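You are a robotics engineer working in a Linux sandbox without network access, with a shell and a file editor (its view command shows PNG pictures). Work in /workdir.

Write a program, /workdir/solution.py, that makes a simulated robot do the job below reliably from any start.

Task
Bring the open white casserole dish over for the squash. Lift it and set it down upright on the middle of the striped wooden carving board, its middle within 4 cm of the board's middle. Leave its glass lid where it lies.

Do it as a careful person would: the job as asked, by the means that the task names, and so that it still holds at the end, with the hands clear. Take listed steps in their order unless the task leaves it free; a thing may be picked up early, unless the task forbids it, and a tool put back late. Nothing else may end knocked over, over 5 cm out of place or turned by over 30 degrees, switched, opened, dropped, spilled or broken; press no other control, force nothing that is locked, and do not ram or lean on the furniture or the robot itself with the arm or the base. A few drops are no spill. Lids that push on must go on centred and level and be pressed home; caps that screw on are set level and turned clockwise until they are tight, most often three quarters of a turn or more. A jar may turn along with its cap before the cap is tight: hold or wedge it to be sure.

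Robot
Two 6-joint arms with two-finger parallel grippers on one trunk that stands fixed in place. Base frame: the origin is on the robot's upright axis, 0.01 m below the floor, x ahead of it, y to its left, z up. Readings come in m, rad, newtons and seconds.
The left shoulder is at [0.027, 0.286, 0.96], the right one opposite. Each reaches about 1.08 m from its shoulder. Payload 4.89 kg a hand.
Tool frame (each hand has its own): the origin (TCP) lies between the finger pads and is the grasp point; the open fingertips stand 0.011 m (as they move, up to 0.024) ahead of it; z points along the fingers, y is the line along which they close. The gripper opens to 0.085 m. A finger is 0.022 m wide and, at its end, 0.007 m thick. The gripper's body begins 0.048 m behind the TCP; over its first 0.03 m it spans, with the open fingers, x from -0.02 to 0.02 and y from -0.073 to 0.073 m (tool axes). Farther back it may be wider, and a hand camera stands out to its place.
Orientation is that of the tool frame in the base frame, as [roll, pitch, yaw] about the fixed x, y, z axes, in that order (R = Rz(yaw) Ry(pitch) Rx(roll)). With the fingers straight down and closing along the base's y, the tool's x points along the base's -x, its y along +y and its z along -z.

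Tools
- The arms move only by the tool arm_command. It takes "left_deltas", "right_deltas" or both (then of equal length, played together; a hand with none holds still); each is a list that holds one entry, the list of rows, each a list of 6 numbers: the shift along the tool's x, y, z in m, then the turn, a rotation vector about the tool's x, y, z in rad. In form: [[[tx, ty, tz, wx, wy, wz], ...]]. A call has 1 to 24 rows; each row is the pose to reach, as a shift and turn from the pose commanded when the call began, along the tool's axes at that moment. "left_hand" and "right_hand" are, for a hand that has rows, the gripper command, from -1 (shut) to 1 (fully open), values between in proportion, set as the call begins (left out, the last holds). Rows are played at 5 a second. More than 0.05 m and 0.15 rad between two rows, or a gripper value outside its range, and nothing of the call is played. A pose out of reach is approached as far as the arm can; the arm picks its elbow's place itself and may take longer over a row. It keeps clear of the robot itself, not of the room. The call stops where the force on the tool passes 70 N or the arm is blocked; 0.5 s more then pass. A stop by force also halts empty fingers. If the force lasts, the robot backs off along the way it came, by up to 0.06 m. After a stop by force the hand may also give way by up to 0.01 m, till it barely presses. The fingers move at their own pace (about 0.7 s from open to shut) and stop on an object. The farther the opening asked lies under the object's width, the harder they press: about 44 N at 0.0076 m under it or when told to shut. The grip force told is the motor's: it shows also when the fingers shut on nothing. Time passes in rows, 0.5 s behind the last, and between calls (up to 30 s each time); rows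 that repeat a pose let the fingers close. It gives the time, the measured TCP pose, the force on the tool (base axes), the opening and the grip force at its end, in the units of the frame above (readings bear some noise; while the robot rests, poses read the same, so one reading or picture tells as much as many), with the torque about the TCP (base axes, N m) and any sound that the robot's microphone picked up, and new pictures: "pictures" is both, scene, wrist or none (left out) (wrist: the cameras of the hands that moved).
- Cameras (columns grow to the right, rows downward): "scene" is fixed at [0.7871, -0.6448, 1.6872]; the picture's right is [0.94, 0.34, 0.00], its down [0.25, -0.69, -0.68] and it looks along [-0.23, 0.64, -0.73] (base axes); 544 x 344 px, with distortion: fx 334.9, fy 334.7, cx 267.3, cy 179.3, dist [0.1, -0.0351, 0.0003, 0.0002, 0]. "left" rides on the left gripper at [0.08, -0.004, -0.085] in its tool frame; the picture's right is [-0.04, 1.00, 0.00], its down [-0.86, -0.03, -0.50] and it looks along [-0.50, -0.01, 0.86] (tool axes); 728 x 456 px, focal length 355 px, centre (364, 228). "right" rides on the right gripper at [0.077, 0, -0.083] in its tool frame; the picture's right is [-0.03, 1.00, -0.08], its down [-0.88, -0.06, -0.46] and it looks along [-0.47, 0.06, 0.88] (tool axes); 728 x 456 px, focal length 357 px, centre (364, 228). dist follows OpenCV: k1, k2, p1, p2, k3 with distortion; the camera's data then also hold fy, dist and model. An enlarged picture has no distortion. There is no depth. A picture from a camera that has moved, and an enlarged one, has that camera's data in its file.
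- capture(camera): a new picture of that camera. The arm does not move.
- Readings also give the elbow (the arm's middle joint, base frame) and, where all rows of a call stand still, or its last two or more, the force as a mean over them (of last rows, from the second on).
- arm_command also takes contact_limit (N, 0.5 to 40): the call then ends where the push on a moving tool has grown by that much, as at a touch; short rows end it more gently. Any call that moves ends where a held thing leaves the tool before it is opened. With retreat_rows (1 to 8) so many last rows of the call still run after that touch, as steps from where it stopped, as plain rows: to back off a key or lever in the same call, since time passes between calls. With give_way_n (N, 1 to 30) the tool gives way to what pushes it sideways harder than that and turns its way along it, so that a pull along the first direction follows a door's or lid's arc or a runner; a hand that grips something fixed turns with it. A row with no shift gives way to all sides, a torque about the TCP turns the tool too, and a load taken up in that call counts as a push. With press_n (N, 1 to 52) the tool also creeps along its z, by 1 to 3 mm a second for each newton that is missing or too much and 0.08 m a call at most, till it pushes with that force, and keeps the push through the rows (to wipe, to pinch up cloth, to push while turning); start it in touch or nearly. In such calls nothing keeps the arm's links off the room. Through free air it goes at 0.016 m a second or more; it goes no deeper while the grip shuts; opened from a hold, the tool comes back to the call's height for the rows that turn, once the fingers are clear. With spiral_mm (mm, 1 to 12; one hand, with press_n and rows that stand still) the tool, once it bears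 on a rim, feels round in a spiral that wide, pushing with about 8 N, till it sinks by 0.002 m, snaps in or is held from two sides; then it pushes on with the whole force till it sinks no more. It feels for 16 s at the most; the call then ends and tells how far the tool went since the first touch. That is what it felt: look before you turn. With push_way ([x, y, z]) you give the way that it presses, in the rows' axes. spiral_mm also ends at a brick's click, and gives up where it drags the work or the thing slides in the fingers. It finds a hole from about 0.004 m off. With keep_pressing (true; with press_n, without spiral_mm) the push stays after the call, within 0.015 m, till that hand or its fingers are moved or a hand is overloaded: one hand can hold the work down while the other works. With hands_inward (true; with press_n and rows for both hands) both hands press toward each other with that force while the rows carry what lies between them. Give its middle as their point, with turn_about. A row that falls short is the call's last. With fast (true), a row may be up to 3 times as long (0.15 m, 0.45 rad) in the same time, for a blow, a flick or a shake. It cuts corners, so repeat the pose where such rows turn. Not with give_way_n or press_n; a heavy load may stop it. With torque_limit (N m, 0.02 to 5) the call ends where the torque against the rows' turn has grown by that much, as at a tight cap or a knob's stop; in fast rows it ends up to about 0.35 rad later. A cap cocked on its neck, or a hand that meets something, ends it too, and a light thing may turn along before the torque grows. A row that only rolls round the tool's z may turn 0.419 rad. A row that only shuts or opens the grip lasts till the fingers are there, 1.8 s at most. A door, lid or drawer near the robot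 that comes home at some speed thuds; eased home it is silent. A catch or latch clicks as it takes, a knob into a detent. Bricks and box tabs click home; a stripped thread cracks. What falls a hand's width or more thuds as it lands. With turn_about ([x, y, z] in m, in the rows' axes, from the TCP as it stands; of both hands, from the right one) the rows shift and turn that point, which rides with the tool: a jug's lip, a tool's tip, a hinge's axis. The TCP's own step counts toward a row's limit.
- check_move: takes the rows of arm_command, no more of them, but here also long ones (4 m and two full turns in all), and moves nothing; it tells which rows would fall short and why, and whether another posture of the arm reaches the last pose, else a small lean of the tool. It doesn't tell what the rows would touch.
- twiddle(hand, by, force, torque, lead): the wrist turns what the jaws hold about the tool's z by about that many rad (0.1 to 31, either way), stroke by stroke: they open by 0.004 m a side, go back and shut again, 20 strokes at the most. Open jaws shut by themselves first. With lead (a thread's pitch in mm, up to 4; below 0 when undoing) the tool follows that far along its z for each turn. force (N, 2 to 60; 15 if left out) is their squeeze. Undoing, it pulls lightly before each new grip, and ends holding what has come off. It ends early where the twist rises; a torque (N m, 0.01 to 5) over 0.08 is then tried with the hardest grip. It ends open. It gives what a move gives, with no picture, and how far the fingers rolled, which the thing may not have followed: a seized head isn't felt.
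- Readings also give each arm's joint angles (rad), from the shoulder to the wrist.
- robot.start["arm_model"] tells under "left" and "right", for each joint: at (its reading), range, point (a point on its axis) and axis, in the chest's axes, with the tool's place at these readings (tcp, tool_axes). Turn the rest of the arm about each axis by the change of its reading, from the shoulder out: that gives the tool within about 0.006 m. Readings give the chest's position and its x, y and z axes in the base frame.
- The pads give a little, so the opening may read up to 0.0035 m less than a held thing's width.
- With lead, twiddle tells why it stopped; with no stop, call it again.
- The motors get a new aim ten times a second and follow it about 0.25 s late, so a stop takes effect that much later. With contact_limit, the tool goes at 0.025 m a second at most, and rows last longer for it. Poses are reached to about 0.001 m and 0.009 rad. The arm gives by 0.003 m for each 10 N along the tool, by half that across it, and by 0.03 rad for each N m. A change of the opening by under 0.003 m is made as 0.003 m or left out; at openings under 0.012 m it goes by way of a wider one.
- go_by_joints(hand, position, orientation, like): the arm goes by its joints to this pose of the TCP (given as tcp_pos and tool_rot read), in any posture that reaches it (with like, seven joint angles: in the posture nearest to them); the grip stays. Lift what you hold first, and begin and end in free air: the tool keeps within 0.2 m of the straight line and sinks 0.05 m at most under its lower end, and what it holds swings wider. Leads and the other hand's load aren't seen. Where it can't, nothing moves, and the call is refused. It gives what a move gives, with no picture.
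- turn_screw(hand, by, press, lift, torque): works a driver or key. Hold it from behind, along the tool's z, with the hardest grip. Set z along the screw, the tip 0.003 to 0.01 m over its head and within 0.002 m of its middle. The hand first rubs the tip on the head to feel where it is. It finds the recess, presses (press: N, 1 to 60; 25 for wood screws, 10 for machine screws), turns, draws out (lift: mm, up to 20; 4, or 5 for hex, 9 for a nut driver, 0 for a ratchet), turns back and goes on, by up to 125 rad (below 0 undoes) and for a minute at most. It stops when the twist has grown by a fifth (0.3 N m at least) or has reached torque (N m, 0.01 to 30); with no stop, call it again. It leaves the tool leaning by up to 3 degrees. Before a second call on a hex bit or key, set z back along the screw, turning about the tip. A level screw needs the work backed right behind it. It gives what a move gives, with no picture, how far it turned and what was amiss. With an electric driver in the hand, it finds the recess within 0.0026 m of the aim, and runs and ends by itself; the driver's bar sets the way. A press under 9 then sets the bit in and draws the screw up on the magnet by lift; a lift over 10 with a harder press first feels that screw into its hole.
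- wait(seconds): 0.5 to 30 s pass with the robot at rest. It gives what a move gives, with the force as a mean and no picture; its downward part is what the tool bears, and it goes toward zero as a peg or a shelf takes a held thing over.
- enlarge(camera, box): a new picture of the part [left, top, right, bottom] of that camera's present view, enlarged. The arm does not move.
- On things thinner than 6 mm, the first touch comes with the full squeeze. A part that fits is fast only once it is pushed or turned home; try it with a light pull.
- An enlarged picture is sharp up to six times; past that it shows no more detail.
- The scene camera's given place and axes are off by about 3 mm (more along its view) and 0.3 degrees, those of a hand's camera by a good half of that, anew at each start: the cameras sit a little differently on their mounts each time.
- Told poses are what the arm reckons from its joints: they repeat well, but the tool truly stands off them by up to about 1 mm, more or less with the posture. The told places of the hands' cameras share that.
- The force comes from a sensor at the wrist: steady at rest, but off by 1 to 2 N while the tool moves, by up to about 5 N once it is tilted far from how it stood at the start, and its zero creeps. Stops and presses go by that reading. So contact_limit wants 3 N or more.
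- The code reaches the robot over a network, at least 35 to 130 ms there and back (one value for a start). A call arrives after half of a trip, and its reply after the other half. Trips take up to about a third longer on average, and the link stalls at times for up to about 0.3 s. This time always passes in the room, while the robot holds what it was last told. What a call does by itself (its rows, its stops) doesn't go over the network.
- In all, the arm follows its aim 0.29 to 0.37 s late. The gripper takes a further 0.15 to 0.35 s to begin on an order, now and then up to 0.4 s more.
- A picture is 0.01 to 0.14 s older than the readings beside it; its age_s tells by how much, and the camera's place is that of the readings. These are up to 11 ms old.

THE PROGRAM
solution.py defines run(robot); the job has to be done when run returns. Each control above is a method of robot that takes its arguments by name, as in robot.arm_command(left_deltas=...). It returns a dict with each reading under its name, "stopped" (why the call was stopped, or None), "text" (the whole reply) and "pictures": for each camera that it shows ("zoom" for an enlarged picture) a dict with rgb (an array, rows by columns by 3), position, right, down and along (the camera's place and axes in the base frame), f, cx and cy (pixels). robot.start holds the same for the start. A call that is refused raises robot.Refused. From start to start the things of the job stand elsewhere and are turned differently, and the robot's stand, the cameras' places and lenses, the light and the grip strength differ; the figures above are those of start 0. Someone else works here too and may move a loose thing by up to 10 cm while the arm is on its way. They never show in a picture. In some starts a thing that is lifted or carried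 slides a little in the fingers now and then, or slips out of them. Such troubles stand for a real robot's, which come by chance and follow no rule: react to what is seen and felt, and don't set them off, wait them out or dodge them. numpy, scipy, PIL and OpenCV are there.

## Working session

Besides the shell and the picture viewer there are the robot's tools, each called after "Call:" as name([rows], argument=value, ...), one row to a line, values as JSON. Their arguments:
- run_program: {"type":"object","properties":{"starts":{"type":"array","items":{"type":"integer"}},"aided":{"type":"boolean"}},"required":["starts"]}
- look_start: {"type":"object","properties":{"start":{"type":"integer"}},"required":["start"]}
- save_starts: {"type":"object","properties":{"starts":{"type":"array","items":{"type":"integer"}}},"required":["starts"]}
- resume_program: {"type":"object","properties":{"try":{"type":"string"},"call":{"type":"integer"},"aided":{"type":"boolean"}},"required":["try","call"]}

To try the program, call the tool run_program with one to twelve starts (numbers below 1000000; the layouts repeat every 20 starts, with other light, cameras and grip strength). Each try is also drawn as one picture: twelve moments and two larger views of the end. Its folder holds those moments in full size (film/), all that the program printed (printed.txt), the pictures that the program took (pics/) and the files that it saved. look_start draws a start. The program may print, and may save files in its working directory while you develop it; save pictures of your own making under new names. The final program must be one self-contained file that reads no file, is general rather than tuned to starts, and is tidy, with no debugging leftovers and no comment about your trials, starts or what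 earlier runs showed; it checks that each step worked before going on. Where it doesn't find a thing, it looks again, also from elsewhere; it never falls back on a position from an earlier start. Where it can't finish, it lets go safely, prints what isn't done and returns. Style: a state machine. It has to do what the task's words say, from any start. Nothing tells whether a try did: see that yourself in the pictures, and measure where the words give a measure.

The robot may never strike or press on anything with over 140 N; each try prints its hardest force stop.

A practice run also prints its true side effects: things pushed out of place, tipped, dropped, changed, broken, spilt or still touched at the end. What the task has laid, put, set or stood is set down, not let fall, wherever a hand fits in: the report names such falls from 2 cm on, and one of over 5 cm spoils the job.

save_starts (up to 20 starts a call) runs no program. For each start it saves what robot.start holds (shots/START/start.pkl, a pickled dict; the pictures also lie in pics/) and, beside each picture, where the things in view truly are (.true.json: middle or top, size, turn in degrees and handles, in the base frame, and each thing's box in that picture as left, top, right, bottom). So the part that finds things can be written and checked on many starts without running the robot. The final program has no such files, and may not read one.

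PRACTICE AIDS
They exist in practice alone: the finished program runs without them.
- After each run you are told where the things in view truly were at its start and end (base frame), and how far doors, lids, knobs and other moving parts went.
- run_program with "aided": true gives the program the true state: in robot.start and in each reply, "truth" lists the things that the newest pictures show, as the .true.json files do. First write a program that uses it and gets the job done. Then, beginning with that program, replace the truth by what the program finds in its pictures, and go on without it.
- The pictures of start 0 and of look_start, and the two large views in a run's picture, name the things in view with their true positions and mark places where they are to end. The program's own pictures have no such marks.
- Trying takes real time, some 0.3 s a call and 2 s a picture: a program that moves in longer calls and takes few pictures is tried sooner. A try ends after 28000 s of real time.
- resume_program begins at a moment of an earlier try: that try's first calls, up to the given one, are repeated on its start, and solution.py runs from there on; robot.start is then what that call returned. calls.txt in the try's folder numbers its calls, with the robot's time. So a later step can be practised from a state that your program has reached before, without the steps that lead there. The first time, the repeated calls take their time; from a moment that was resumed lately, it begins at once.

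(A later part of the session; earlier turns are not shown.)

Call:
run_program(starts=[15,16,17,21,22,23,24,25,26,27,28,29], aided=true)

```text
start 15: the program ran to its end; ended at 46 s after 22 calls; force stops 0; side effects: none; picture: runs/006_start15/film.png
truly, at the start (base frame, m): casserole dish middle [0.648, -0.186, 0.948], turned 13.0 degrees; carving board top [0.636, 0.297, 0.949], turned 96.0 degrees; carving board middle [0.637, 0.287, 0.929], turned 96.0 degrees; pepper jar middle [0.878, 0.492, 1.007], turned 50.0 degrees; squash half middle [0.531, 0.702, 0.947], turned 63.0 degrees; salt jar middle [0.921, 0.285, 0.945], turned 70.0 degrees; olive oil bottle middle [0.965, 0.374, 1.03], turned -20.0 degrees; squash half middle [0.705, 0.721, 0.944], turned 62.0 degrees
truly, at the end (base frame, m): casserole dish middle [0.642, 0.286, 0.988], turned 13.0 degrees; carving board top [0.636, 0.297, 0.949], turned 96.0 degrees
Done: the dish stands upright, 0.6 cm from the middle of the board.

start 16: the program ran to its end; ended at 60 s after 24 calls; force stops 0; side effects: none; picture: runs/006_start16/film.png
truly, at the start (base frame, m): casserole dish middle [0.683, -0.248, 0.951], turned 168.0 degrees; carving board top [0.63, 0.215, 0.952], turned 97.0 degrees; carving board middle [0.631, 0.205, 0.932], turned 97.0 degrees; pepper jar cap middle [0.889, 0.412, 1.101], turned 57.0 degrees; pepper jar middle [0.889, 0.412, 1.011], turned 57.0 degrees; salt jar clasp middle [0.931, 0.232, 0.998], turned to 0.0 degrees (shut 0.0, open 100.0); pan cupboard first drawer middle [0.626, 0.333, 0.754], slid to 0.0 (shut 0.0, open 0.38); salt jar lid middle [0.942, 0.274, 0.993], turned to -0.0 degrees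 (shut 0.0, open 125.0); squash half middle [0.532, 0.619, 0.953], turned 134.0 degrees; salt jar middle [0.942, 0.274, 0.949], turned -15.0 degrees
truly, at the end (base frame, m): casserole dish middle [0.634, 0.205, 0.991], turned 168.0 degrees; carving board top [0.63, 0.215, 0.952], turned 97.0 degrees
truly, parts that move: salt jar clasp turns from 0 (shut) to 100 (open) degrees: 0 at the start, 0 to 0 on the way, 0 at the end; pan cupboard first drawer slides from 0 (shut) to 380 (open) mm: 0 at the start, 0 to 0 on the way, 0 at the end; salt jar lid turns from 0 (shut) to 125 (open) degrees: -0 at the start, -0 to -0 on the way, -0 at the end
The fingers met something on the way down.
Done: the dish stands upright, 0.3 cm from the middle of the board.

start 17: the program ran to its end; ended at 49 s after 24 calls; force stops 0; side effects: none; picture: runs/006_start17/film.png
truly, at the start (base frame, m): casserole dish middle [0.642, -0.276, 0.96], turned 151.0 degrees; carving board top [0.695, 0.218, 0.957], turned 90.0 degrees; carving board middle [0.695, 0.208, 0.937], turned 90.0 degrees; pepper jar cap middle [0.948, 0.387, 1.105], turned -1.0 degrees; salt jar clasp middle [0.934, 0.244, 1.003], turned to 0.0 degrees (shut 0.0, open 100.0); salt jar lid middle [0.951, 0.284, 0.997], turned to -0.0 degrees (shut 0.0, open 125.0); pepper jar middle [0.948, 0.387, 1.016], turned -1.0 degrees; squash half middle [0.641, 0.621, 0.958], turned 27.0 degrees; salt jar middle [0.951, 0.284, 0.954], turned -23.0 degrees; pan cupboard first drawer middle [0.705, 0.336, 0.759], slid to 0.0 (shut 0.0, open 0.38)
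truly, at the end (base frame, m): casserole dish middle [0.698, 0.205, 1.0], turned 151.0 degrees; carving board top [0.695, 0.218, 0.957], turned 90.0 degrees
truly, parts that move: salt jar clasp turns from 0 (shut) to 100 (open) degrees: 0 at the start, 0 to 0 on the way, 0 at the end; salt jar lid turns from 0 (shut) to 125 (open) degrees: -0 at the start, -0 to -0 on the way, -0 at the end; pan cupboard first drawer slides from 0 (shut) to 380 (open) mm: 0 at the start, 0 to 0 on the way, 0 at the end
Done: the dish stands upright, 0.3 cm from the middle of the board.

start 21: the program ran to its end; ended at 49 s after 24 calls; force stops 0; side effects: none; picture: runs/006_start21/film.png
truly, at the start (base frame, m): casserole dish middle [0.682, -0.187, 0.948], turned 177.0 degrees; carving board top [0.62, 0.288, 0.949], turned 100.0 degrees; carving board middle [0.622, 0.278, 0.929], turned 100.0 degrees; pepper jar cap middle [0.887, 0.427, 1.097], turned 11.0 degrees; salt jar lid middle [0.893, 0.3, 0.989], turned to -0.0 degrees (shut 0.0, open 125.0); pan cupboard first drawer middle [0.609, 0.406, 0.751], slid to 0.0 (shut 0.0, open 0.38)
truly, at the end (base frame, m): casserole dish middle [0.623, 0.277, 0.988], turned 178.0 degrees; carving board top [0.62, 0.288, 0.949], turned 100.0 degrees
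truly, parts that move: salt jar lid turns from 0 (shut) to 125 (open) degrees: -0 at the start, -0 to -0 on the way, -0 at the end; pan cupboard first drawer slides from 0 (shut) to 380 (open) mm: 0 at the start, 0 to 0 on the way, 0 at the end; salt jar clasp turns from 0 (shut) to 100 (open) degrees: 0 at the start, 0 to 0 on the way, 0 at the end
Done: the dish stands upright, 0.1 cm from the middle of the board.

start 22: the program ran to its end; ended at 43 s after 18 calls; force stops 0; side effects: none; picture: runs/006_start22/film.png
truly, at the start (base frame, m): casserole dish middle [0.582, -0.225, 0.955], turned -24.0 degrees; carving board top [0.687, 0.209, 0.955], turned 89.0 degrees; carving board middle [0.687, 0.199, 0.935], turned 89.0 degrees; pan cupboard second drawer middle [0.658, -0.116, 0.756], slid to 0.0 (shut 0.0, open 0.38); squash half middle [0.648, 0.611, 0.952], turned 71.0 degrees; pan cupboard first drawer middle [0.699, 0.327, 0.756], slid to 0.0 (shut 0.0, open 0.38)
truly, at the end (base frame, m): casserole dish middle [0.687, 0.198, 0.995], turned -22.0 degrees; carving board top [0.687, 0.209, 0.955], turned 89.0 degrees
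truly, parts that move: pan cupboard second drawer slides from 0 (shut) to 380 (open) mm: 0 at the start, 0 to 0 on the way, 0 at the end; pan cupboard first drawer slides from 0 (shut) to 380 (open) mm: 0 at the start, 0 to 0 on the way, 0 at the end
Done: the dish stands upright, 0.1 cm from the middle of the board.

start 23: the program ran to its end; ended at 45 s after 22 calls; force stops 0; side effects: none; picture: runs/006_start23/film.png
truly, at the start (base frame, m): casserole dish middle [0.575, -0.139, 0.965], turned -6.0 degrees; carving board top [0.574, 0.301, 0.963], turned 98.0 degrees; carving board middle [0.575, 0.291, 0.943], turned 98.0 degrees; salt jar clasp middle [0.81, 0.259, 1.009], turned to 0.0 degrees (shut 0.0, open 100.0); salt jar lid middle [0.827, 0.299, 1.004], turned to -0.0 degrees (shut 0.0, open 125.0); pepper jar cap middle [0.881, 0.451, 1.112], turned 59.0 degrees; salt jar middle [0.827, 0.299, 0.96], turned -22.0 degrees; pepper jar middle [0.881, 0.451, 1.022], turned 59.0 degrees; olive oil bottle middle [0.959, 0.368, 1.045], turned 73.0 degrees; squash half middle [0.475, 0.701, 0.961], turned 95.0 degrees
truly, at the end (base frame, m): casserole dish middle [0.579, 0.29, 1.005], turned -6.0 degrees; carving board top [0.574, 0.301, 0.963], turned 98.0 degrees; carving board middle [0.575, 0.291, 0.943], turned 98.0 degrees
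truly, parts that move: salt jar clasp turns from 0 (shut) to 100 (open) degrees: 0 at the start, 0 to 0 on the way, 0 at the end; salt jar lid turns from 0 (shut) to 125 (open) degrees: -0 at the start, -0 to -0 on the way, -0 at the end
Done: the dish stands upright, 0.3 cm from the middle of the board.

start 24: the program ran to its end; ended at 62 s after 26 calls; force stops 0; side effects: none; picture: runs/006_start24/film.png
truly, at the start (base frame, m): casserole dish middle [0.565, -0.238, 0.961], turned 6.0 degrees; carving board top [0.668, 0.198, 0.961], turned 92.0 degrees; carving board middle [0.669, 0.188, 0.941], turned 92.0 degrees; pan cupboard second drawer middle [0.656, -0.128, 0.762], slid to 0.0 (shut 0.0, open 0.38)
truly, at the end (base frame, m): casserole dish middle [0.671, 0.188, 1.001], turned 6.0 degrees; carving board top [0.668, 0.198, 0.961], turned 92.0 degrees
truly, parts that move: pan cupboard second drawer slides from 0 (shut) to 380 (open) mm: 0 at the start, 0 to 0 on the way, 0 at the end
The rim isn't between the fingers as planned.
Done: the dish stands upright, 0.3 cm from the middle of the board.

start 25: the program ran to its end; ended at 45 s after 22 calls; force stops 0; side effects: none; picture: runs/006_start25/film.png
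truly, at the start (base frame, m): casserole dish middle [0.667, -0.124, 0.951], turned 151.0 degrees; carving board top [0.619, 0.346, 0.948], turned 101.0 degrees; carving board middle [0.621, 0.337, 0.928], turned 101.0 degrees; pepper jar cap middle [0.86, 0.463, 1.096], turned 21.0 degrees
truly, at the end (base frame, m): casserole dish middle [0.621, 0.332, 0.991], turned 152.0 degrees; carving board top [0.619, 0.346, 0.948], turned 101.0 degrees
Done: the dish stands upright, 0.6 cm from the middle of the board.

start 26: the program ran to its end; ended at 51 s after 26 calls; force stops 0; side effects: none; picture: runs/006_start26/film.png
truly, at the start (base frame, m): casserole dish middle [0.564, -0.186, 0.953], turned -173.0 degrees; carving board top [0.605, 0.309, 0.95], turned 99.0 degrees; carving board middle [0.607, 0.3, 0.93], turned 99.0 degrees; pepper jar cap middle [0.845, 0.493, 1.099], turned -6.0 degrees; salt jar lid middle [0.888, 0.349, 0.991], turned to -0.0 degrees (shut 0.0, open 125.0); pepper jar middle [0.845, 0.493, 1.009], turned -6.0 degrees; salt jar clasp middle [0.925, 0.327, 0.996], turned to 0.0 degrees (shut 0.0, open 100.0); salt jar middle [0.887, 0.349, 0.947], turned 60.0 degrees
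truly, at the end (base frame, m): casserole dish middle [0.612, 0.297, 0.993], turned -173.0 degrees; carving board top [0.605, 0.309, 0.95], turned 99.0 degrees; carving board middle [0.607, 0.3, 0.93], turned 99.0 degrees
truly, parts that move: salt jar lid turns from 0 (shut) to 125 (open) degrees: -0 at the start, -0 to -0 on the way, -0 at the end; salt jar clasp turns from 0 (shut) to 100 (open) degrees: 0 at the start, 0 to 0 on the way, 0 at the end
Done: the dish stands upright, 0.5 cm from the middle of the board.

start 27: the program ran to its end; ended at 46 s after 22 calls; force stops 0; side effects: none; picture: runs/006_start27/film.png
truly, at the start (base frame, m): casserole dish middle [0.562, -0.201, 0.955], turned 25.0 degrees; carving board top [0.616, 0.281, 0.957], turned 94.0 degrees; carving board middle [0.617, 0.271, 0.937], turned 94.0 degrees
truly, at the end (base frame, m): casserole dish middle [0.618, 0.271, 0.995], turned 25.0 degrees; carving board top [0.616, 0.281, 0.957], turned 94.0 degrees; carving board middle [0.617, 0.271, 0.937], turned 94.0 degrees
truly, parts that move: salt jar clasp turns from 0 (shut) to 100 (open) degrees: 0 at the start, 0 to 0 on the way, 0 at the end; salt jar lid turns from 0 (shut) to 125 (open) degrees: -0 at the start, -0 to -0 on the way, -0 at the end
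Done: the dish stands upright, 0.0 cm from the middle of the board.

start 28: the program ran to its end; ended at 45 s after 22 calls; force stops 0; side effects: none; picture: runs/006_start28/film.png
truly, at the start (base frame, m): casserole dish middle [0.669, -0.257, 0.962], turned -8.0 degrees; carving board top [0.581, 0.224, 0.962], turned 98.0 degrees; carving board middle [0.582, 0.214, 0.942], turned 98.0 degrees
truly, at the end (base frame, m): casserole dish middle [0.585, 0.213, 1.002], turned -8.0 degrees; carving board top [0.581, 0.224, 0.962], turned 98.0 degrees; carving board middle [0.582, 0.214, 0.942], turned 98.0 degrees
Done: the dish stands upright, 0.2 cm from the middle of the board.

start 29: the program ran to its end; ended at 71 s after 25 calls; force stops 0; side effects: none; picture: runs/006_start29/film.png
truly, at the start (base frame, m): casserole dish middle [0.788, -0.174, 0.955], turned 14.0 degrees; carving board top [0.652, 0.293, 0.954], turned 101.0 degrees; carving board middle [0.654, 0.284, 0.934], turned 101.0 degrees; pepper jar cap middle [0.88, 0.511, 1.102], turned 4.0 degrees; salt jar lid middle [0.918, 0.322, 0.995], turned to -0.0 degrees (shut 0.0, open 125.0); salt jar clasp middle [0.94, 0.286, 1.0], turned to 0.0 degrees (shut 0.0, open 100.0); pepper jar middle [0.88, 0.511, 1.013], turned 4.0 degrees; salt jar middle [0.918, 0.322, 0.951], turned 32.0 degrees; pan cupboard first drawer middle [0.639, 0.411, 0.756], slid to 0.0 (shut 0.0, open 0.38); squash half middle [0.524, 0.669, 0.956], turned 62.0 degrees
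truly, at the end (base frame, m): casserole dish middle [0.651, 0.28, 0.995], turned 15.0 degrees; carving board top [0.652, 0.293, 0.954], turned 101.0 degrees
truly, parts that move: salt jar lid turns from 0 (shut) to 125 (open) degrees: -0 at the start, -0 to -0 on the way, -0 at the end; salt jar clasp turns from 0 (shut) to 100 (open) degrees: 0 at the start, 0 to 0 on the way, 0 at the end; pan cupboard first drawer slides from 0 (shut) to 380 (open) mm: 0 at the start, 0 to 0 on the way, 0 at the end; pan cupboard second drawer slides from 0 (shut) to 380 (open) mm: 0 at the start, 0 to 0 on the way, 0 at the end
The dish isn't where it was.
The dish isn't where it was.
Done: the dish stands upright, 0.3 cm from the middle of the board.
```

```bash
cd /workdir && ls && cat build.sh && cat log_tail.py && wc -l src/* && cat src/a_head.py src/b_vision.py
```

```text
build.sh
dev.py
exp_tail.py
lib.py
log_tail.py
pics
runs
shape.py
shots
show.py
solution.py
src
start0
t.py
#!/bin/sh
cd /workdir; cat src/a_head.py src/b_vision.py src/c_arms.py src/d_job.py > lib.py; cat lib.py "$@" > solution.py

import pickle, builtins
_f=open('log.txt','w')
def _log(*a): builtins.print(*a,file=_f,flush=True)
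def print(*a): _log('>>',*a); builtins.print(*a)
class Log:
    def __init__(s,robot): s.r=robot; s.start=robot.start; s.Refused=robot.Refused; s.n=0; s.truth={}; s.state='start'; s.note(robot.start,'start')
    def note(s,l,name):
        fresh=''
        for t in l.get('truth') or []:
            if t['name'] in('casserole dish','carving board') and 'centre' in t:
                if t['name'][2]=='s' or s.truth.get(t['name'],{}).get('centre')!=t['centre']: fresh+=f" {t['name'][:3]}{t['centre']} y{t['yaw']:.0f} t{t['tilt']}"
                s.truth[t['name']]=t
        if 'left_tcp_pos' in l:
            _log(s.n,s.state,name,l['clock'],*[f"{h[0]}{np.round(l[h+'_tcp_pos'],3).tolist()} F{l[h+'_ft_force']} T{l[h+'_wrist_torque']} o{l[h+'_opening']}".replace(', ',',') for h in HANDS],fresh.replace(', ',','),(l['stopped'] or '')[:90], 'OUT OF REACH' if 'out of reach' in l['text'] else '')
        d={k:v for k,v in l.items() if k!='pictures'}; d['known']=dict(s.truth); d['state']=s.state; d['call']=name
        with open('all.pkl','ab') as f: pickle.dump(d,f)
        if l.get('pictures'):
            d['pictures']={c:{k:v for k,v in p.items() if k!='rgb'} for c,p in l['pictures'].items()}
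            pickle.dump(d,open(f'r{s.n:03d}.pkl','wb'))
    def __getattr__(s,k):
        def f(**kw):
            l=getattr(s.r,k)(**kw); s.n+=1; s.note(l,k[:4]); return l
        return f
def _wrap(name):
    g=getattr(Job,name)
    def f(self):
        self.robot.state=name; return g(self)
    setattr(Job,name,f)
for _s in list(State)[:-2]: _wrap(_s.name.lower())
def run(robot):
    Job(Log(robot)).run()
  177 src/a_head.py
  217 src/b_vision.py
   95 src/c_arms.py
  220 src/d_job.py
  709 total
"""Lift the white casserole dish with both hands and stand it on the middle of the carving board.

The dish's rim and the board's top are found by fitting their outlines to the edges in all three
cameras. The hands pinch the rim at opposite points, so that the dish hangs level between them.
Poses are 4 x 4 matrices in the base frame.
"""
from dataclasses import dataclass
from enum import Enum, auto
from itertools import product

import cv2
import numpy as np
from scipy.spatial.transform import Rotation

HANDS = ("left", "right")
SIDE = {"left": 1.0, "right": -1.0}
UP = np.array([0.0, 0.0, 1.0])

# The things, at their nominal size (m, rad).
DISH_HEIGHT = 0.0823
WALL_FLARE = 0.21
WALL_INSET = 0.006
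BOARD_THICKNESS = 0.04

# Where things are looked for: the x and y ranges of the work area, and heights for a worktop (m).
WORK_AREA = ((0.25, 1.15), (-0.65, 0.85))
WORK_HEIGHTS = np.arange(0.88, 1.04, 0.025)

# Places to look from: the left hand's position, the right hand's, and how far both tip back.
LOOKOUTS = (
    ((0.50, 0.24, 1.37), (0.52, -0.20, 1.36), 0.18),
    ((0.50, 0.30, 1.37), (0.48, -0.08, 1.34), 0.18),
    ((0.46, 0.08, 1.35), (0.50, -0.33, 1.38), 0.20),
    ((0.62, 0.20, 1.29), (0.62, -0.15, 1.28), 0.05),
    ((0.40, 0.35, 1.42), (0.40, -0.10, 1.42), 0.10),
)

# The handling (m, N).
FULL_OPENING = 0.085
RIM_OPENING = 0.04
RIM_THICKNESS = (0.004, 0.022)
GRIP_DEPTH = 0.012
HOVER = 0.075
CLEARANCE = 0.035
REACH_SPARE = 0.02
GOOD_ENOUGH = 0.02
TOUCH = 6.0
LEAST_WEIGHT = 4.0
UNLOADED = 1.5
MOST_APPROACHES = 10


# ---------------------------------------------------------------- poses

def make_pose(position=(0, 0, 0), yaw=0.0, roll=0.0, pitch=0.0):
    pose = np.eye(4)
    pose[:3, :3] = Rotation.from_euler("ZXY", [yaw, roll, pitch]).as_matrix()
    pose[:3, 3] = position
    return pose


FINGERS_DOWN = make_pose(pitch=np.pi)


def yaw_of(pose):
    return np.arctan2(pose[1, 0], pose[0, 0])


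def tilt_of(pose):
    return np.arccos(min(1.0, pose[2, 2]))


def shifted(pose, shift):
    return make_pose(shift) @ pose


def step_between(start, end):
    """Shift and rotation vector that lead from one pose to another, in the first one's axes."""
    change = np.linalg.inv(start) @ end
    return np.r_[change[:3, 3], Rotation.from_matrix(change[:3, :3]).as_rotvec()]


def stepped(pose, step):
    change = make_pose(step[:3])
    change[:3, :3] = Rotation.from_rotvec(step[3:]).as_matrix()
    return pose @ change


def progress(steps, pace, eased=True):
    """Shares of the way, row by row, such that no row shifts by more than pace."""
    rows = max((max(np.linalg.norm(s[:3]), np.linalg.norm(s[3:]) / 3) for s in steps), default=0) / pace
    count = max(1, int(np.ceil(1.5 * rows if eased else rows)))
    share = np.arange(1, count + 1) / count
    return share * share * (3 - 2 * share) if eased else share


def unit(vectors):
    return vectors / (np.linalg.norm(vectors, axis=-1, keepdims=True) + 1e-12)


# ---------------------------------------------------------------- shapes

class Outline:
    """The upper edge of a thing: a flat, closed line that runs anticlockwise round its middle.

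    flare is the outward lean of the wall below it. contrast rates, from 0 to 1, how well
    a colour just inside and one just outside suit this edge.
    """

    def __init__(self, corners, flare, contrast, count=160):
        loop = np.vstack([corners, corners[:1]])
        way = np.r_[0, np.cumsum(np.linalg.norm(np.diff(loop, axis=0), axis=1))]
        even = np.linspace(0, way[-1], count, endpoint=False)
        self.points = np.c_[np.interp(even, way, loop[:, 0]), np.interp(even, way, loop[:, 1]), np.zeros(count)]
        self.normals = unit(np.cross(np.roll(self.points, -1, 0) - np.roll(self.points, 1, 0), UP))
        self.wall_normals = np.cos(flare) * self.normals - np.sin(flare) * UP
        self.contrast = contrast


def oval(half_length, half_width, fullness):
    angle = np.linspace(0, 2 * np.pi, 720, endpoint=False)
    way = np.c_[np.cos(angle), np.sin(angle)]
    return way / np.linalg.norm(way / [half_length, half_width], fullness, axis=1, keepdims=True)


def barrel(half_length, half_width, bulge):
    across = np.linspace(-1, 1, 60)
    end = np.c_[half_length - bulge * across ** 2, half_width * across]
    return np.vstack([end, -end])


def ramp(value, low, high):
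    return np.clip((value - low) / (high - low), 0, 1)


def paleness(colour):
    red, green, blue = np.moveaxis(colour, -1, 0)
    low, high = np.minimum(np.minimum(red, green), blue), np.maximum(np.maximum(red, green), blue)
    return ramp(low, 40, 75) * ramp(low / (high + 1), 0.4, 0.6)


def china_contrast(inside, outside):
    """Pale inside, and different outside; a change of tint counts more than one of brightness."""
    red, green, blue = np.moveaxis(inside - outside, -1, 0)
    change = np.sqrt(((red + green + blue) / 3) ** 2 + 4 * (red - blue) ** 2 + 4 * (red - green) ** 2)
    return paleness(inside) * change / (change + 15)


def wood_contrast(inside, outside):
    """Far less blue inside than outside."""
    change = np.maximum(outside[..., 2] - inside[..., 2], 0)
    return ramp(change / (inside[..., 2] + 1), 0.15, 0.5) * change / (change + 30)


RIM = Outline(oval(0.1512, 0.1118, 2.26), WALL_FLARE, china_contrast)
BOARD = Outline(barrel(0.289, 0.171, 0.06), 0.0, wood_contrast)


@dataclass
class Sighting:
    """Where an outline lies, its size against the nominal one, and how well the pictures agree.

    support is the share of its visible points that lie on an edge; evidence is the length
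    that does so, in whole outlines, summed over the cameras.
    """
    pose: np.ndarray
    scale: float
    support: float = 0.0
    evidence: float = 0.0

    @property
    def middle(self):
        return self.pose[:3, 3]

    def place(self, points):
        return self.middle + self.scale * points @ self.pose[:3, :3].T


# ---------------------------------------------------------------- seeing

def tool_pose(reading, hand):
    pose = make_pose(reading[f"{hand}_tcp_pos"])
    pose[:3, :3] = Rotation.from_euler("xyz", reading[f"{hand}_tool_rot"]).as_matrix()
    return pose


def robot_balls(reading):
    """Balls (x, y, z, radius) that cover the fingers, hands and forearms."""
    balls = []
    for hand in HANDS:
        pose = tool_pose(reading, hand)
        finger = reading[f"{hand}_opening"] / 2 + 0.005

        def ball(y, z, radius):
            return np.r_[pose[:3] @ [0, y, z, 1], radius]

        for side in (-1, 1):
            balls.append(np.linspace(ball(side * finger, 0.012, 0.013), ball(side * finger, -0.02, 0.014), 4))
            balls.append(np.linspace(ball(side * (finger + 0.008), -0.03, 0.017), ball(side * 0.05, -0.075, 0.022), 5))
        balls.append(np.linspace(ball(0, -0.1, 0.04), ball(0, -0.26, 0.05), 6))
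        balls.append(np.linspace(ball(0, -0.26, 0.06), [*reading[f"{hand}_elbow"], 0.08], 12))
    return np.vstack(balls)


class View:
    """One picture with its camera."""

    def __init__(self, name, picture, balls):
        self.image = cv2.GaussianBlur(picture["rgb"].astype(np.float32), (0, 0), 0.7)
        self.position = np.array(picture["position"])
        self.axes = np.array([picture["right"], picture["down"], picture["along"]])
        self.focal = np.array([picture["f"], picture.get("fy", picture["f"])])
        self.centre = np.array([picture["cx"], picture["cy"]]) - 0.5
        self.distortion = picture.get("dist", np.zeros(5))
        self.slack = 0.006 if name == "scene" else 0.002
        self.balls = balls

    def project(self, points):
        local = (points - self.position) @ self.axes.T
        x, y = np.moveaxis(local[..., :2] / np.maximum(local[..., 2:], 1e-3), -1, 0)
        k1, k2, p1, p2, k3 = self.distortion
        r2 = np.minimum(x * x + y * y, 1.2)
        radial = 1 + r2 * (k1 + r2 * (k2 + r2 * k3))
        bent = np.stack([x * radial + 2 * p1 * x * y + p2 * (r2 + 2 * x * x),
                         y * radial + 2 * p2 * x * y + p1 * (r2 + 2 * y * y)], -1)
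        return self.centre + self.focal * bent

    def in_frame(self, pixels):
        return np.all((pixels > 4) & (pixels < np.array(self.image.shape[1::-1]) - 5), axis=-1)

    def unhidden(self, points):
        rays = points - self.position
        centres = self.balls[:, :3] - self.position
        along = np.clip(unit(rays) @ centres.T, 0, np.linalg.norm(rays, axis=1, keepdims=True))
        miss = np.linalg.norm(along[..., None] * unit(rays)[:, None] - centres, axis=-1)
        return np.all(miss > self.balls[:, 3], axis=1)

    def sample(self, pixels, blur=0.0):
        image = cv2.GaussianBlur(self.image, (0, 0), blur) if blur else self.image
        return cv2.remap(image, pixels.astype(np.float32), None, cv2.INTER_LINEAR, borderMode=cv2.BORDER_REPLICATE)


def views_of(reading, dish=None):
    """The pictures of a reply, knowing what the robot, and the dish if given, hide in them."""
    balls = robot_balls(reading)
    if dish:
        wall = dish.place(0.75 * RIM.points[::8] - 0.03 * UP)
        balls = np.vstack([balls, np.c_[wall, np.full(len(wall), 0.048)]])
    return [View(name, picture, balls) for name, picture in reading["pictures"].items()]


def edge_maps(outline, views, grid, directions):
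    """For each outward direction, how well each cell of a level grid suits the outline's edge."""
    maps = np.zeros((directions, *grid.shape[:2]), np.float32)
    for view in views:
        pixels = view.project(grid)
        flat = view.sample(pixels, blur=1.0)
        usable = cv2.erode(view.in_frame(pixels).astype(np.uint8), np.ones((5, 5), np.uint8))
        moved = [cv2.warpAffine(flat, np.array([[1, 0, -1.3 * np.sin(a)], [0, 1, -1.3 * np.cos(a)]]),
                                flat.shape[1::-1], borderMode=cv2.BORDER_REPLICATE)
                 for a in 2 * np.pi * np.arange(directions) / directions]
        for k in range(directions):
            maps[k] += usable * outline.contrast(moved[k - directions // 2], moved[k])
    return maps - 0.25 * (np.roll(maps, directions // 4, 0) + np.roll(maps, -directions // 4, 0))


def search(outline, views, heights, scales, yaw_step, wanted=4):
    """Slide the level outline over the work area, and return its best few distinct places."""
    cell, border, directions = 0.006, 52, 16
    x, y = np.meshgrid(*(np.arange(low, high, cell) for low, high in WORK_AREA), indexing="ij")
    found = []
    for height in heights:
        maps = edge_maps(outline, views, np.stack([x, y, np.full_like(x, height)], -1), directions)
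        maps = np.pad(maps, ((0, 0), (border, border), (border, border)))
        for scale, yaw in product(scales, np.arange(0, np.pi, yaw_step)):
            turn = make_pose(yaw=yaw)[:2, :3]
            cells = np.rint(scale * outline.points[::4] @ turn.T / cell).astype(int) + border
            normals = outline.normals[::4] @ turn.T
            ways = np.rint(np.arctan2(normals[:, 1], normals[:, 0]) * directions / (2 * np.pi)).astype(int)
            score = sum(maps[k, i:i + x.shape[0], j:j + x.shape[1]] for k, (i, j) in zip(ways, cells))
            peak = score.argmax()
            found.append((score.flat[peak], Sighting(make_pose((x.flat[peak], y.flat[peak], height), yaw), scale)))
    places = []
    for _, guess in sorted(found, key=lambda entry: -entry[0]):
        if all(np.linalg.norm(guess.middle - other.middle) > 0.025 for other in places):
            places.append(guess)
    return places[:wanted]


def match_edges(outline, sighting, view, spread):
    """Look for the edge near each point where the outline stands against the background.

    Returns these points, the direction in which each should move and how far (m),
    the size of one sample there (m) and the edge's strength.
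    """
    axes = sighting.pose[:3, :3]
    points = sighting.place(outline.points)
    rays = unit(points - view.position)
    clear = np.sum(rays * (outline.wall_normals @ axes.T), axis=1) > -0.05
    keep = clear & view.in_frame(view.project(points)) & view.unhidden(points)
    if not keep.any():
        return None
    points, rays = points[keep], rays[keep]
    tangents = np.cross(UP, outline.normals[keep]) @ axes.T
    ways = unit(np.cross(rays, tangents))
    size = np.maximum((points - view.position) @ view.axes[2] / view.focal[0], 0.0006)
    steps = np.arange(-24, 25)
    across = points[:, None] + (size[:, None] * steps)[..., None] * ways[:, None]
    colours = np.mean([view.sample(view.project(across + (k * size[:, None] * tangents)[:, None]))
                       for k in (-2, -1, 0, 1, 2)], axis=0)
    pairs = (colours[:, 1:] + colours[:, :-1]) / 2
    strength = outline.contrast(pairs[:, :-3], pairs[:, 3:])
    slope = np.linalg.norm(colours[:, 2:] - colours[:, :-2], axis=-1)
    strength *= (slope[:, 1:-1] >= slope[:, :-2]) & (slope[:, 1:-1] >= slope[:, 2:])
    offsets = size[:, None] * steps[2:-2]
    nearness = np.exp(-0.5 * (offsets / np.maximum(spread, 2 * size)[:, None]) ** 2)
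    best = np.arange(len(points)), np.argmax(strength ** 2 * nearness, axis=1)
    return points, ways, offsets[best], size, strength[best]


def fit(outline, views, guess, scale_play, tilt_play=0.001):
    """Pull a guessed outline onto the edges. Each camera may be off by its slack."""
    sighting = Sighting(guess.pose.copy(), guess.scale)
    camera_errors = np.zeros((len(views), 3))
    play = np.r_[0.03, 0.03, 0.03, tilt_play, tilt_play, 0.3, scale_play, np.repeat([v.slack for v in views], 3)]
    for spread in (0.014, 0.012, 0.01, 0.008, 0.006, 0.005, 0.004, 0.003, 0.003, 0.002, 0.002):
        strayed = np.r_[np.zeros(3), np.cross(guess.pose[:3, 2], sighting.pose[:3, 2]),
                        sighting.scale - guess.scale, camera_errors.ravel()]
        stiffness, pull = np.diag(play ** -2.0), -strayed / play ** 2
        seen = agreed = 0
        for k, view in enumerate(views):
            apparent = Sighting(shifted(sighting.pose, camera_errors[k]), sighting.scale)
            match = match_edges(outline, apparent, view, spread)
            if match is None:
                continue
            points, ways, offsets, size, strength = match
            arms = points - apparent.middle
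            rows = np.zeros((len(points), len(play)))
            rows[:, :7] = np.c_[ways, np.cross(arms, ways), np.sum(arms * ways, axis=1)]
            rows[:, 7 + 3 * k:10 + 3 * k] = ways
            scatter = np.hypot(size, spread / 3)
            weights = (strength / (2 * scatter) / (1 + (offsets / (2 * scatter)) ** 2)) ** 2
            stiffness += rows.T * weights @ rows
            pull += rows.T * weights @ offsets
            seen += len(points)
            agreed += np.sum((np.abs(offsets) < 1.1 * size + 0.0006) & (strength > 0.35))
        change = np.linalg.solve(stiffness, pull)
        sighting.pose[:3, 3] += change[:3]
        sighting.pose[:3, :3] = Rotation.from_rotvec(change[3:6]).as_matrix() @ sighting.pose[:3, :3]
        sighting.scale *= 1 + change[6]
        camera_errors += change[7:].reshape(-1, 3)
        sighting.support, sighting.evidence = agreed / max(seen, 1), agreed / len(outline.points)
    return sighting


def best_of(sightings):
    return max(sightings, key=lambda sighting: sighting.evidence * sighting.support, default=None)


def is_sure(sighting, support, evidence):
    return sighting is not None and sighting.support >= support and sighting.evidence >= evidence


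def foot_height(dish, board):
    """How far the middle of the dish's foot is above the board's top."""
    return dish.place(-DISH_HEIGHT * UP)[2] - board.middle[2]


def find_dish(views, board):
    """The dish on the worktop, on the board, or leaning between them. The flat lid lies too low to pass."""
    def pick(guesses, tilt_play):
        fits = (fit(RIM, views, guess, 0.05, tilt_play) for guess in guesses)
        return best_of(dish for dish in fits
                       if abs(dish.scale - 1) < 0.2 and -BOARD_THICKNESS - 0.025 < foot_height(dish, board) < 0.03)

    heights = board.middle[2] + DISH_HEIGHT - BOARD_THICKNESS * np.array([0, 0.5, 1])
    guesses = search(RIM, views, heights, np.arange(0.88, 1.1, 0.05), np.radians(10))
    level = pick(guesses, 0.001)
    if is_sure(level, 0.93, 0.9):
        return level
    tips = [make_pose(roll=0.2 * np.cos(way), pitch=0.2 * np.sin(way)) for way in np.arange(6) * np.pi / 3]
    leaning = pick((Sighting(guess.pose @ tip, guess.scale) for guess, tip in product(guesses, tips)), 0.3)
    dish = best_of(filter(None, (level, leaning)))
    return dish if is_sure(dish, 0.78, 0.8) else None


def find_both(reading):
    """The dish and the board, or None unless both are seen well."""
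    views = views_of(reading)
    board = best_of(fit(BOARD, views, guess, 0.02) for guess in search(BOARD, views, WORK_HEIGHTS, [1], np.radians(4)))
    dish = find_dish(views, board)
    board = fit(BOARD, views_of(reading, dish), board, 0.02)
    return (dish, board) if dish and is_sure(board, 0.55, 0.6) else None
```

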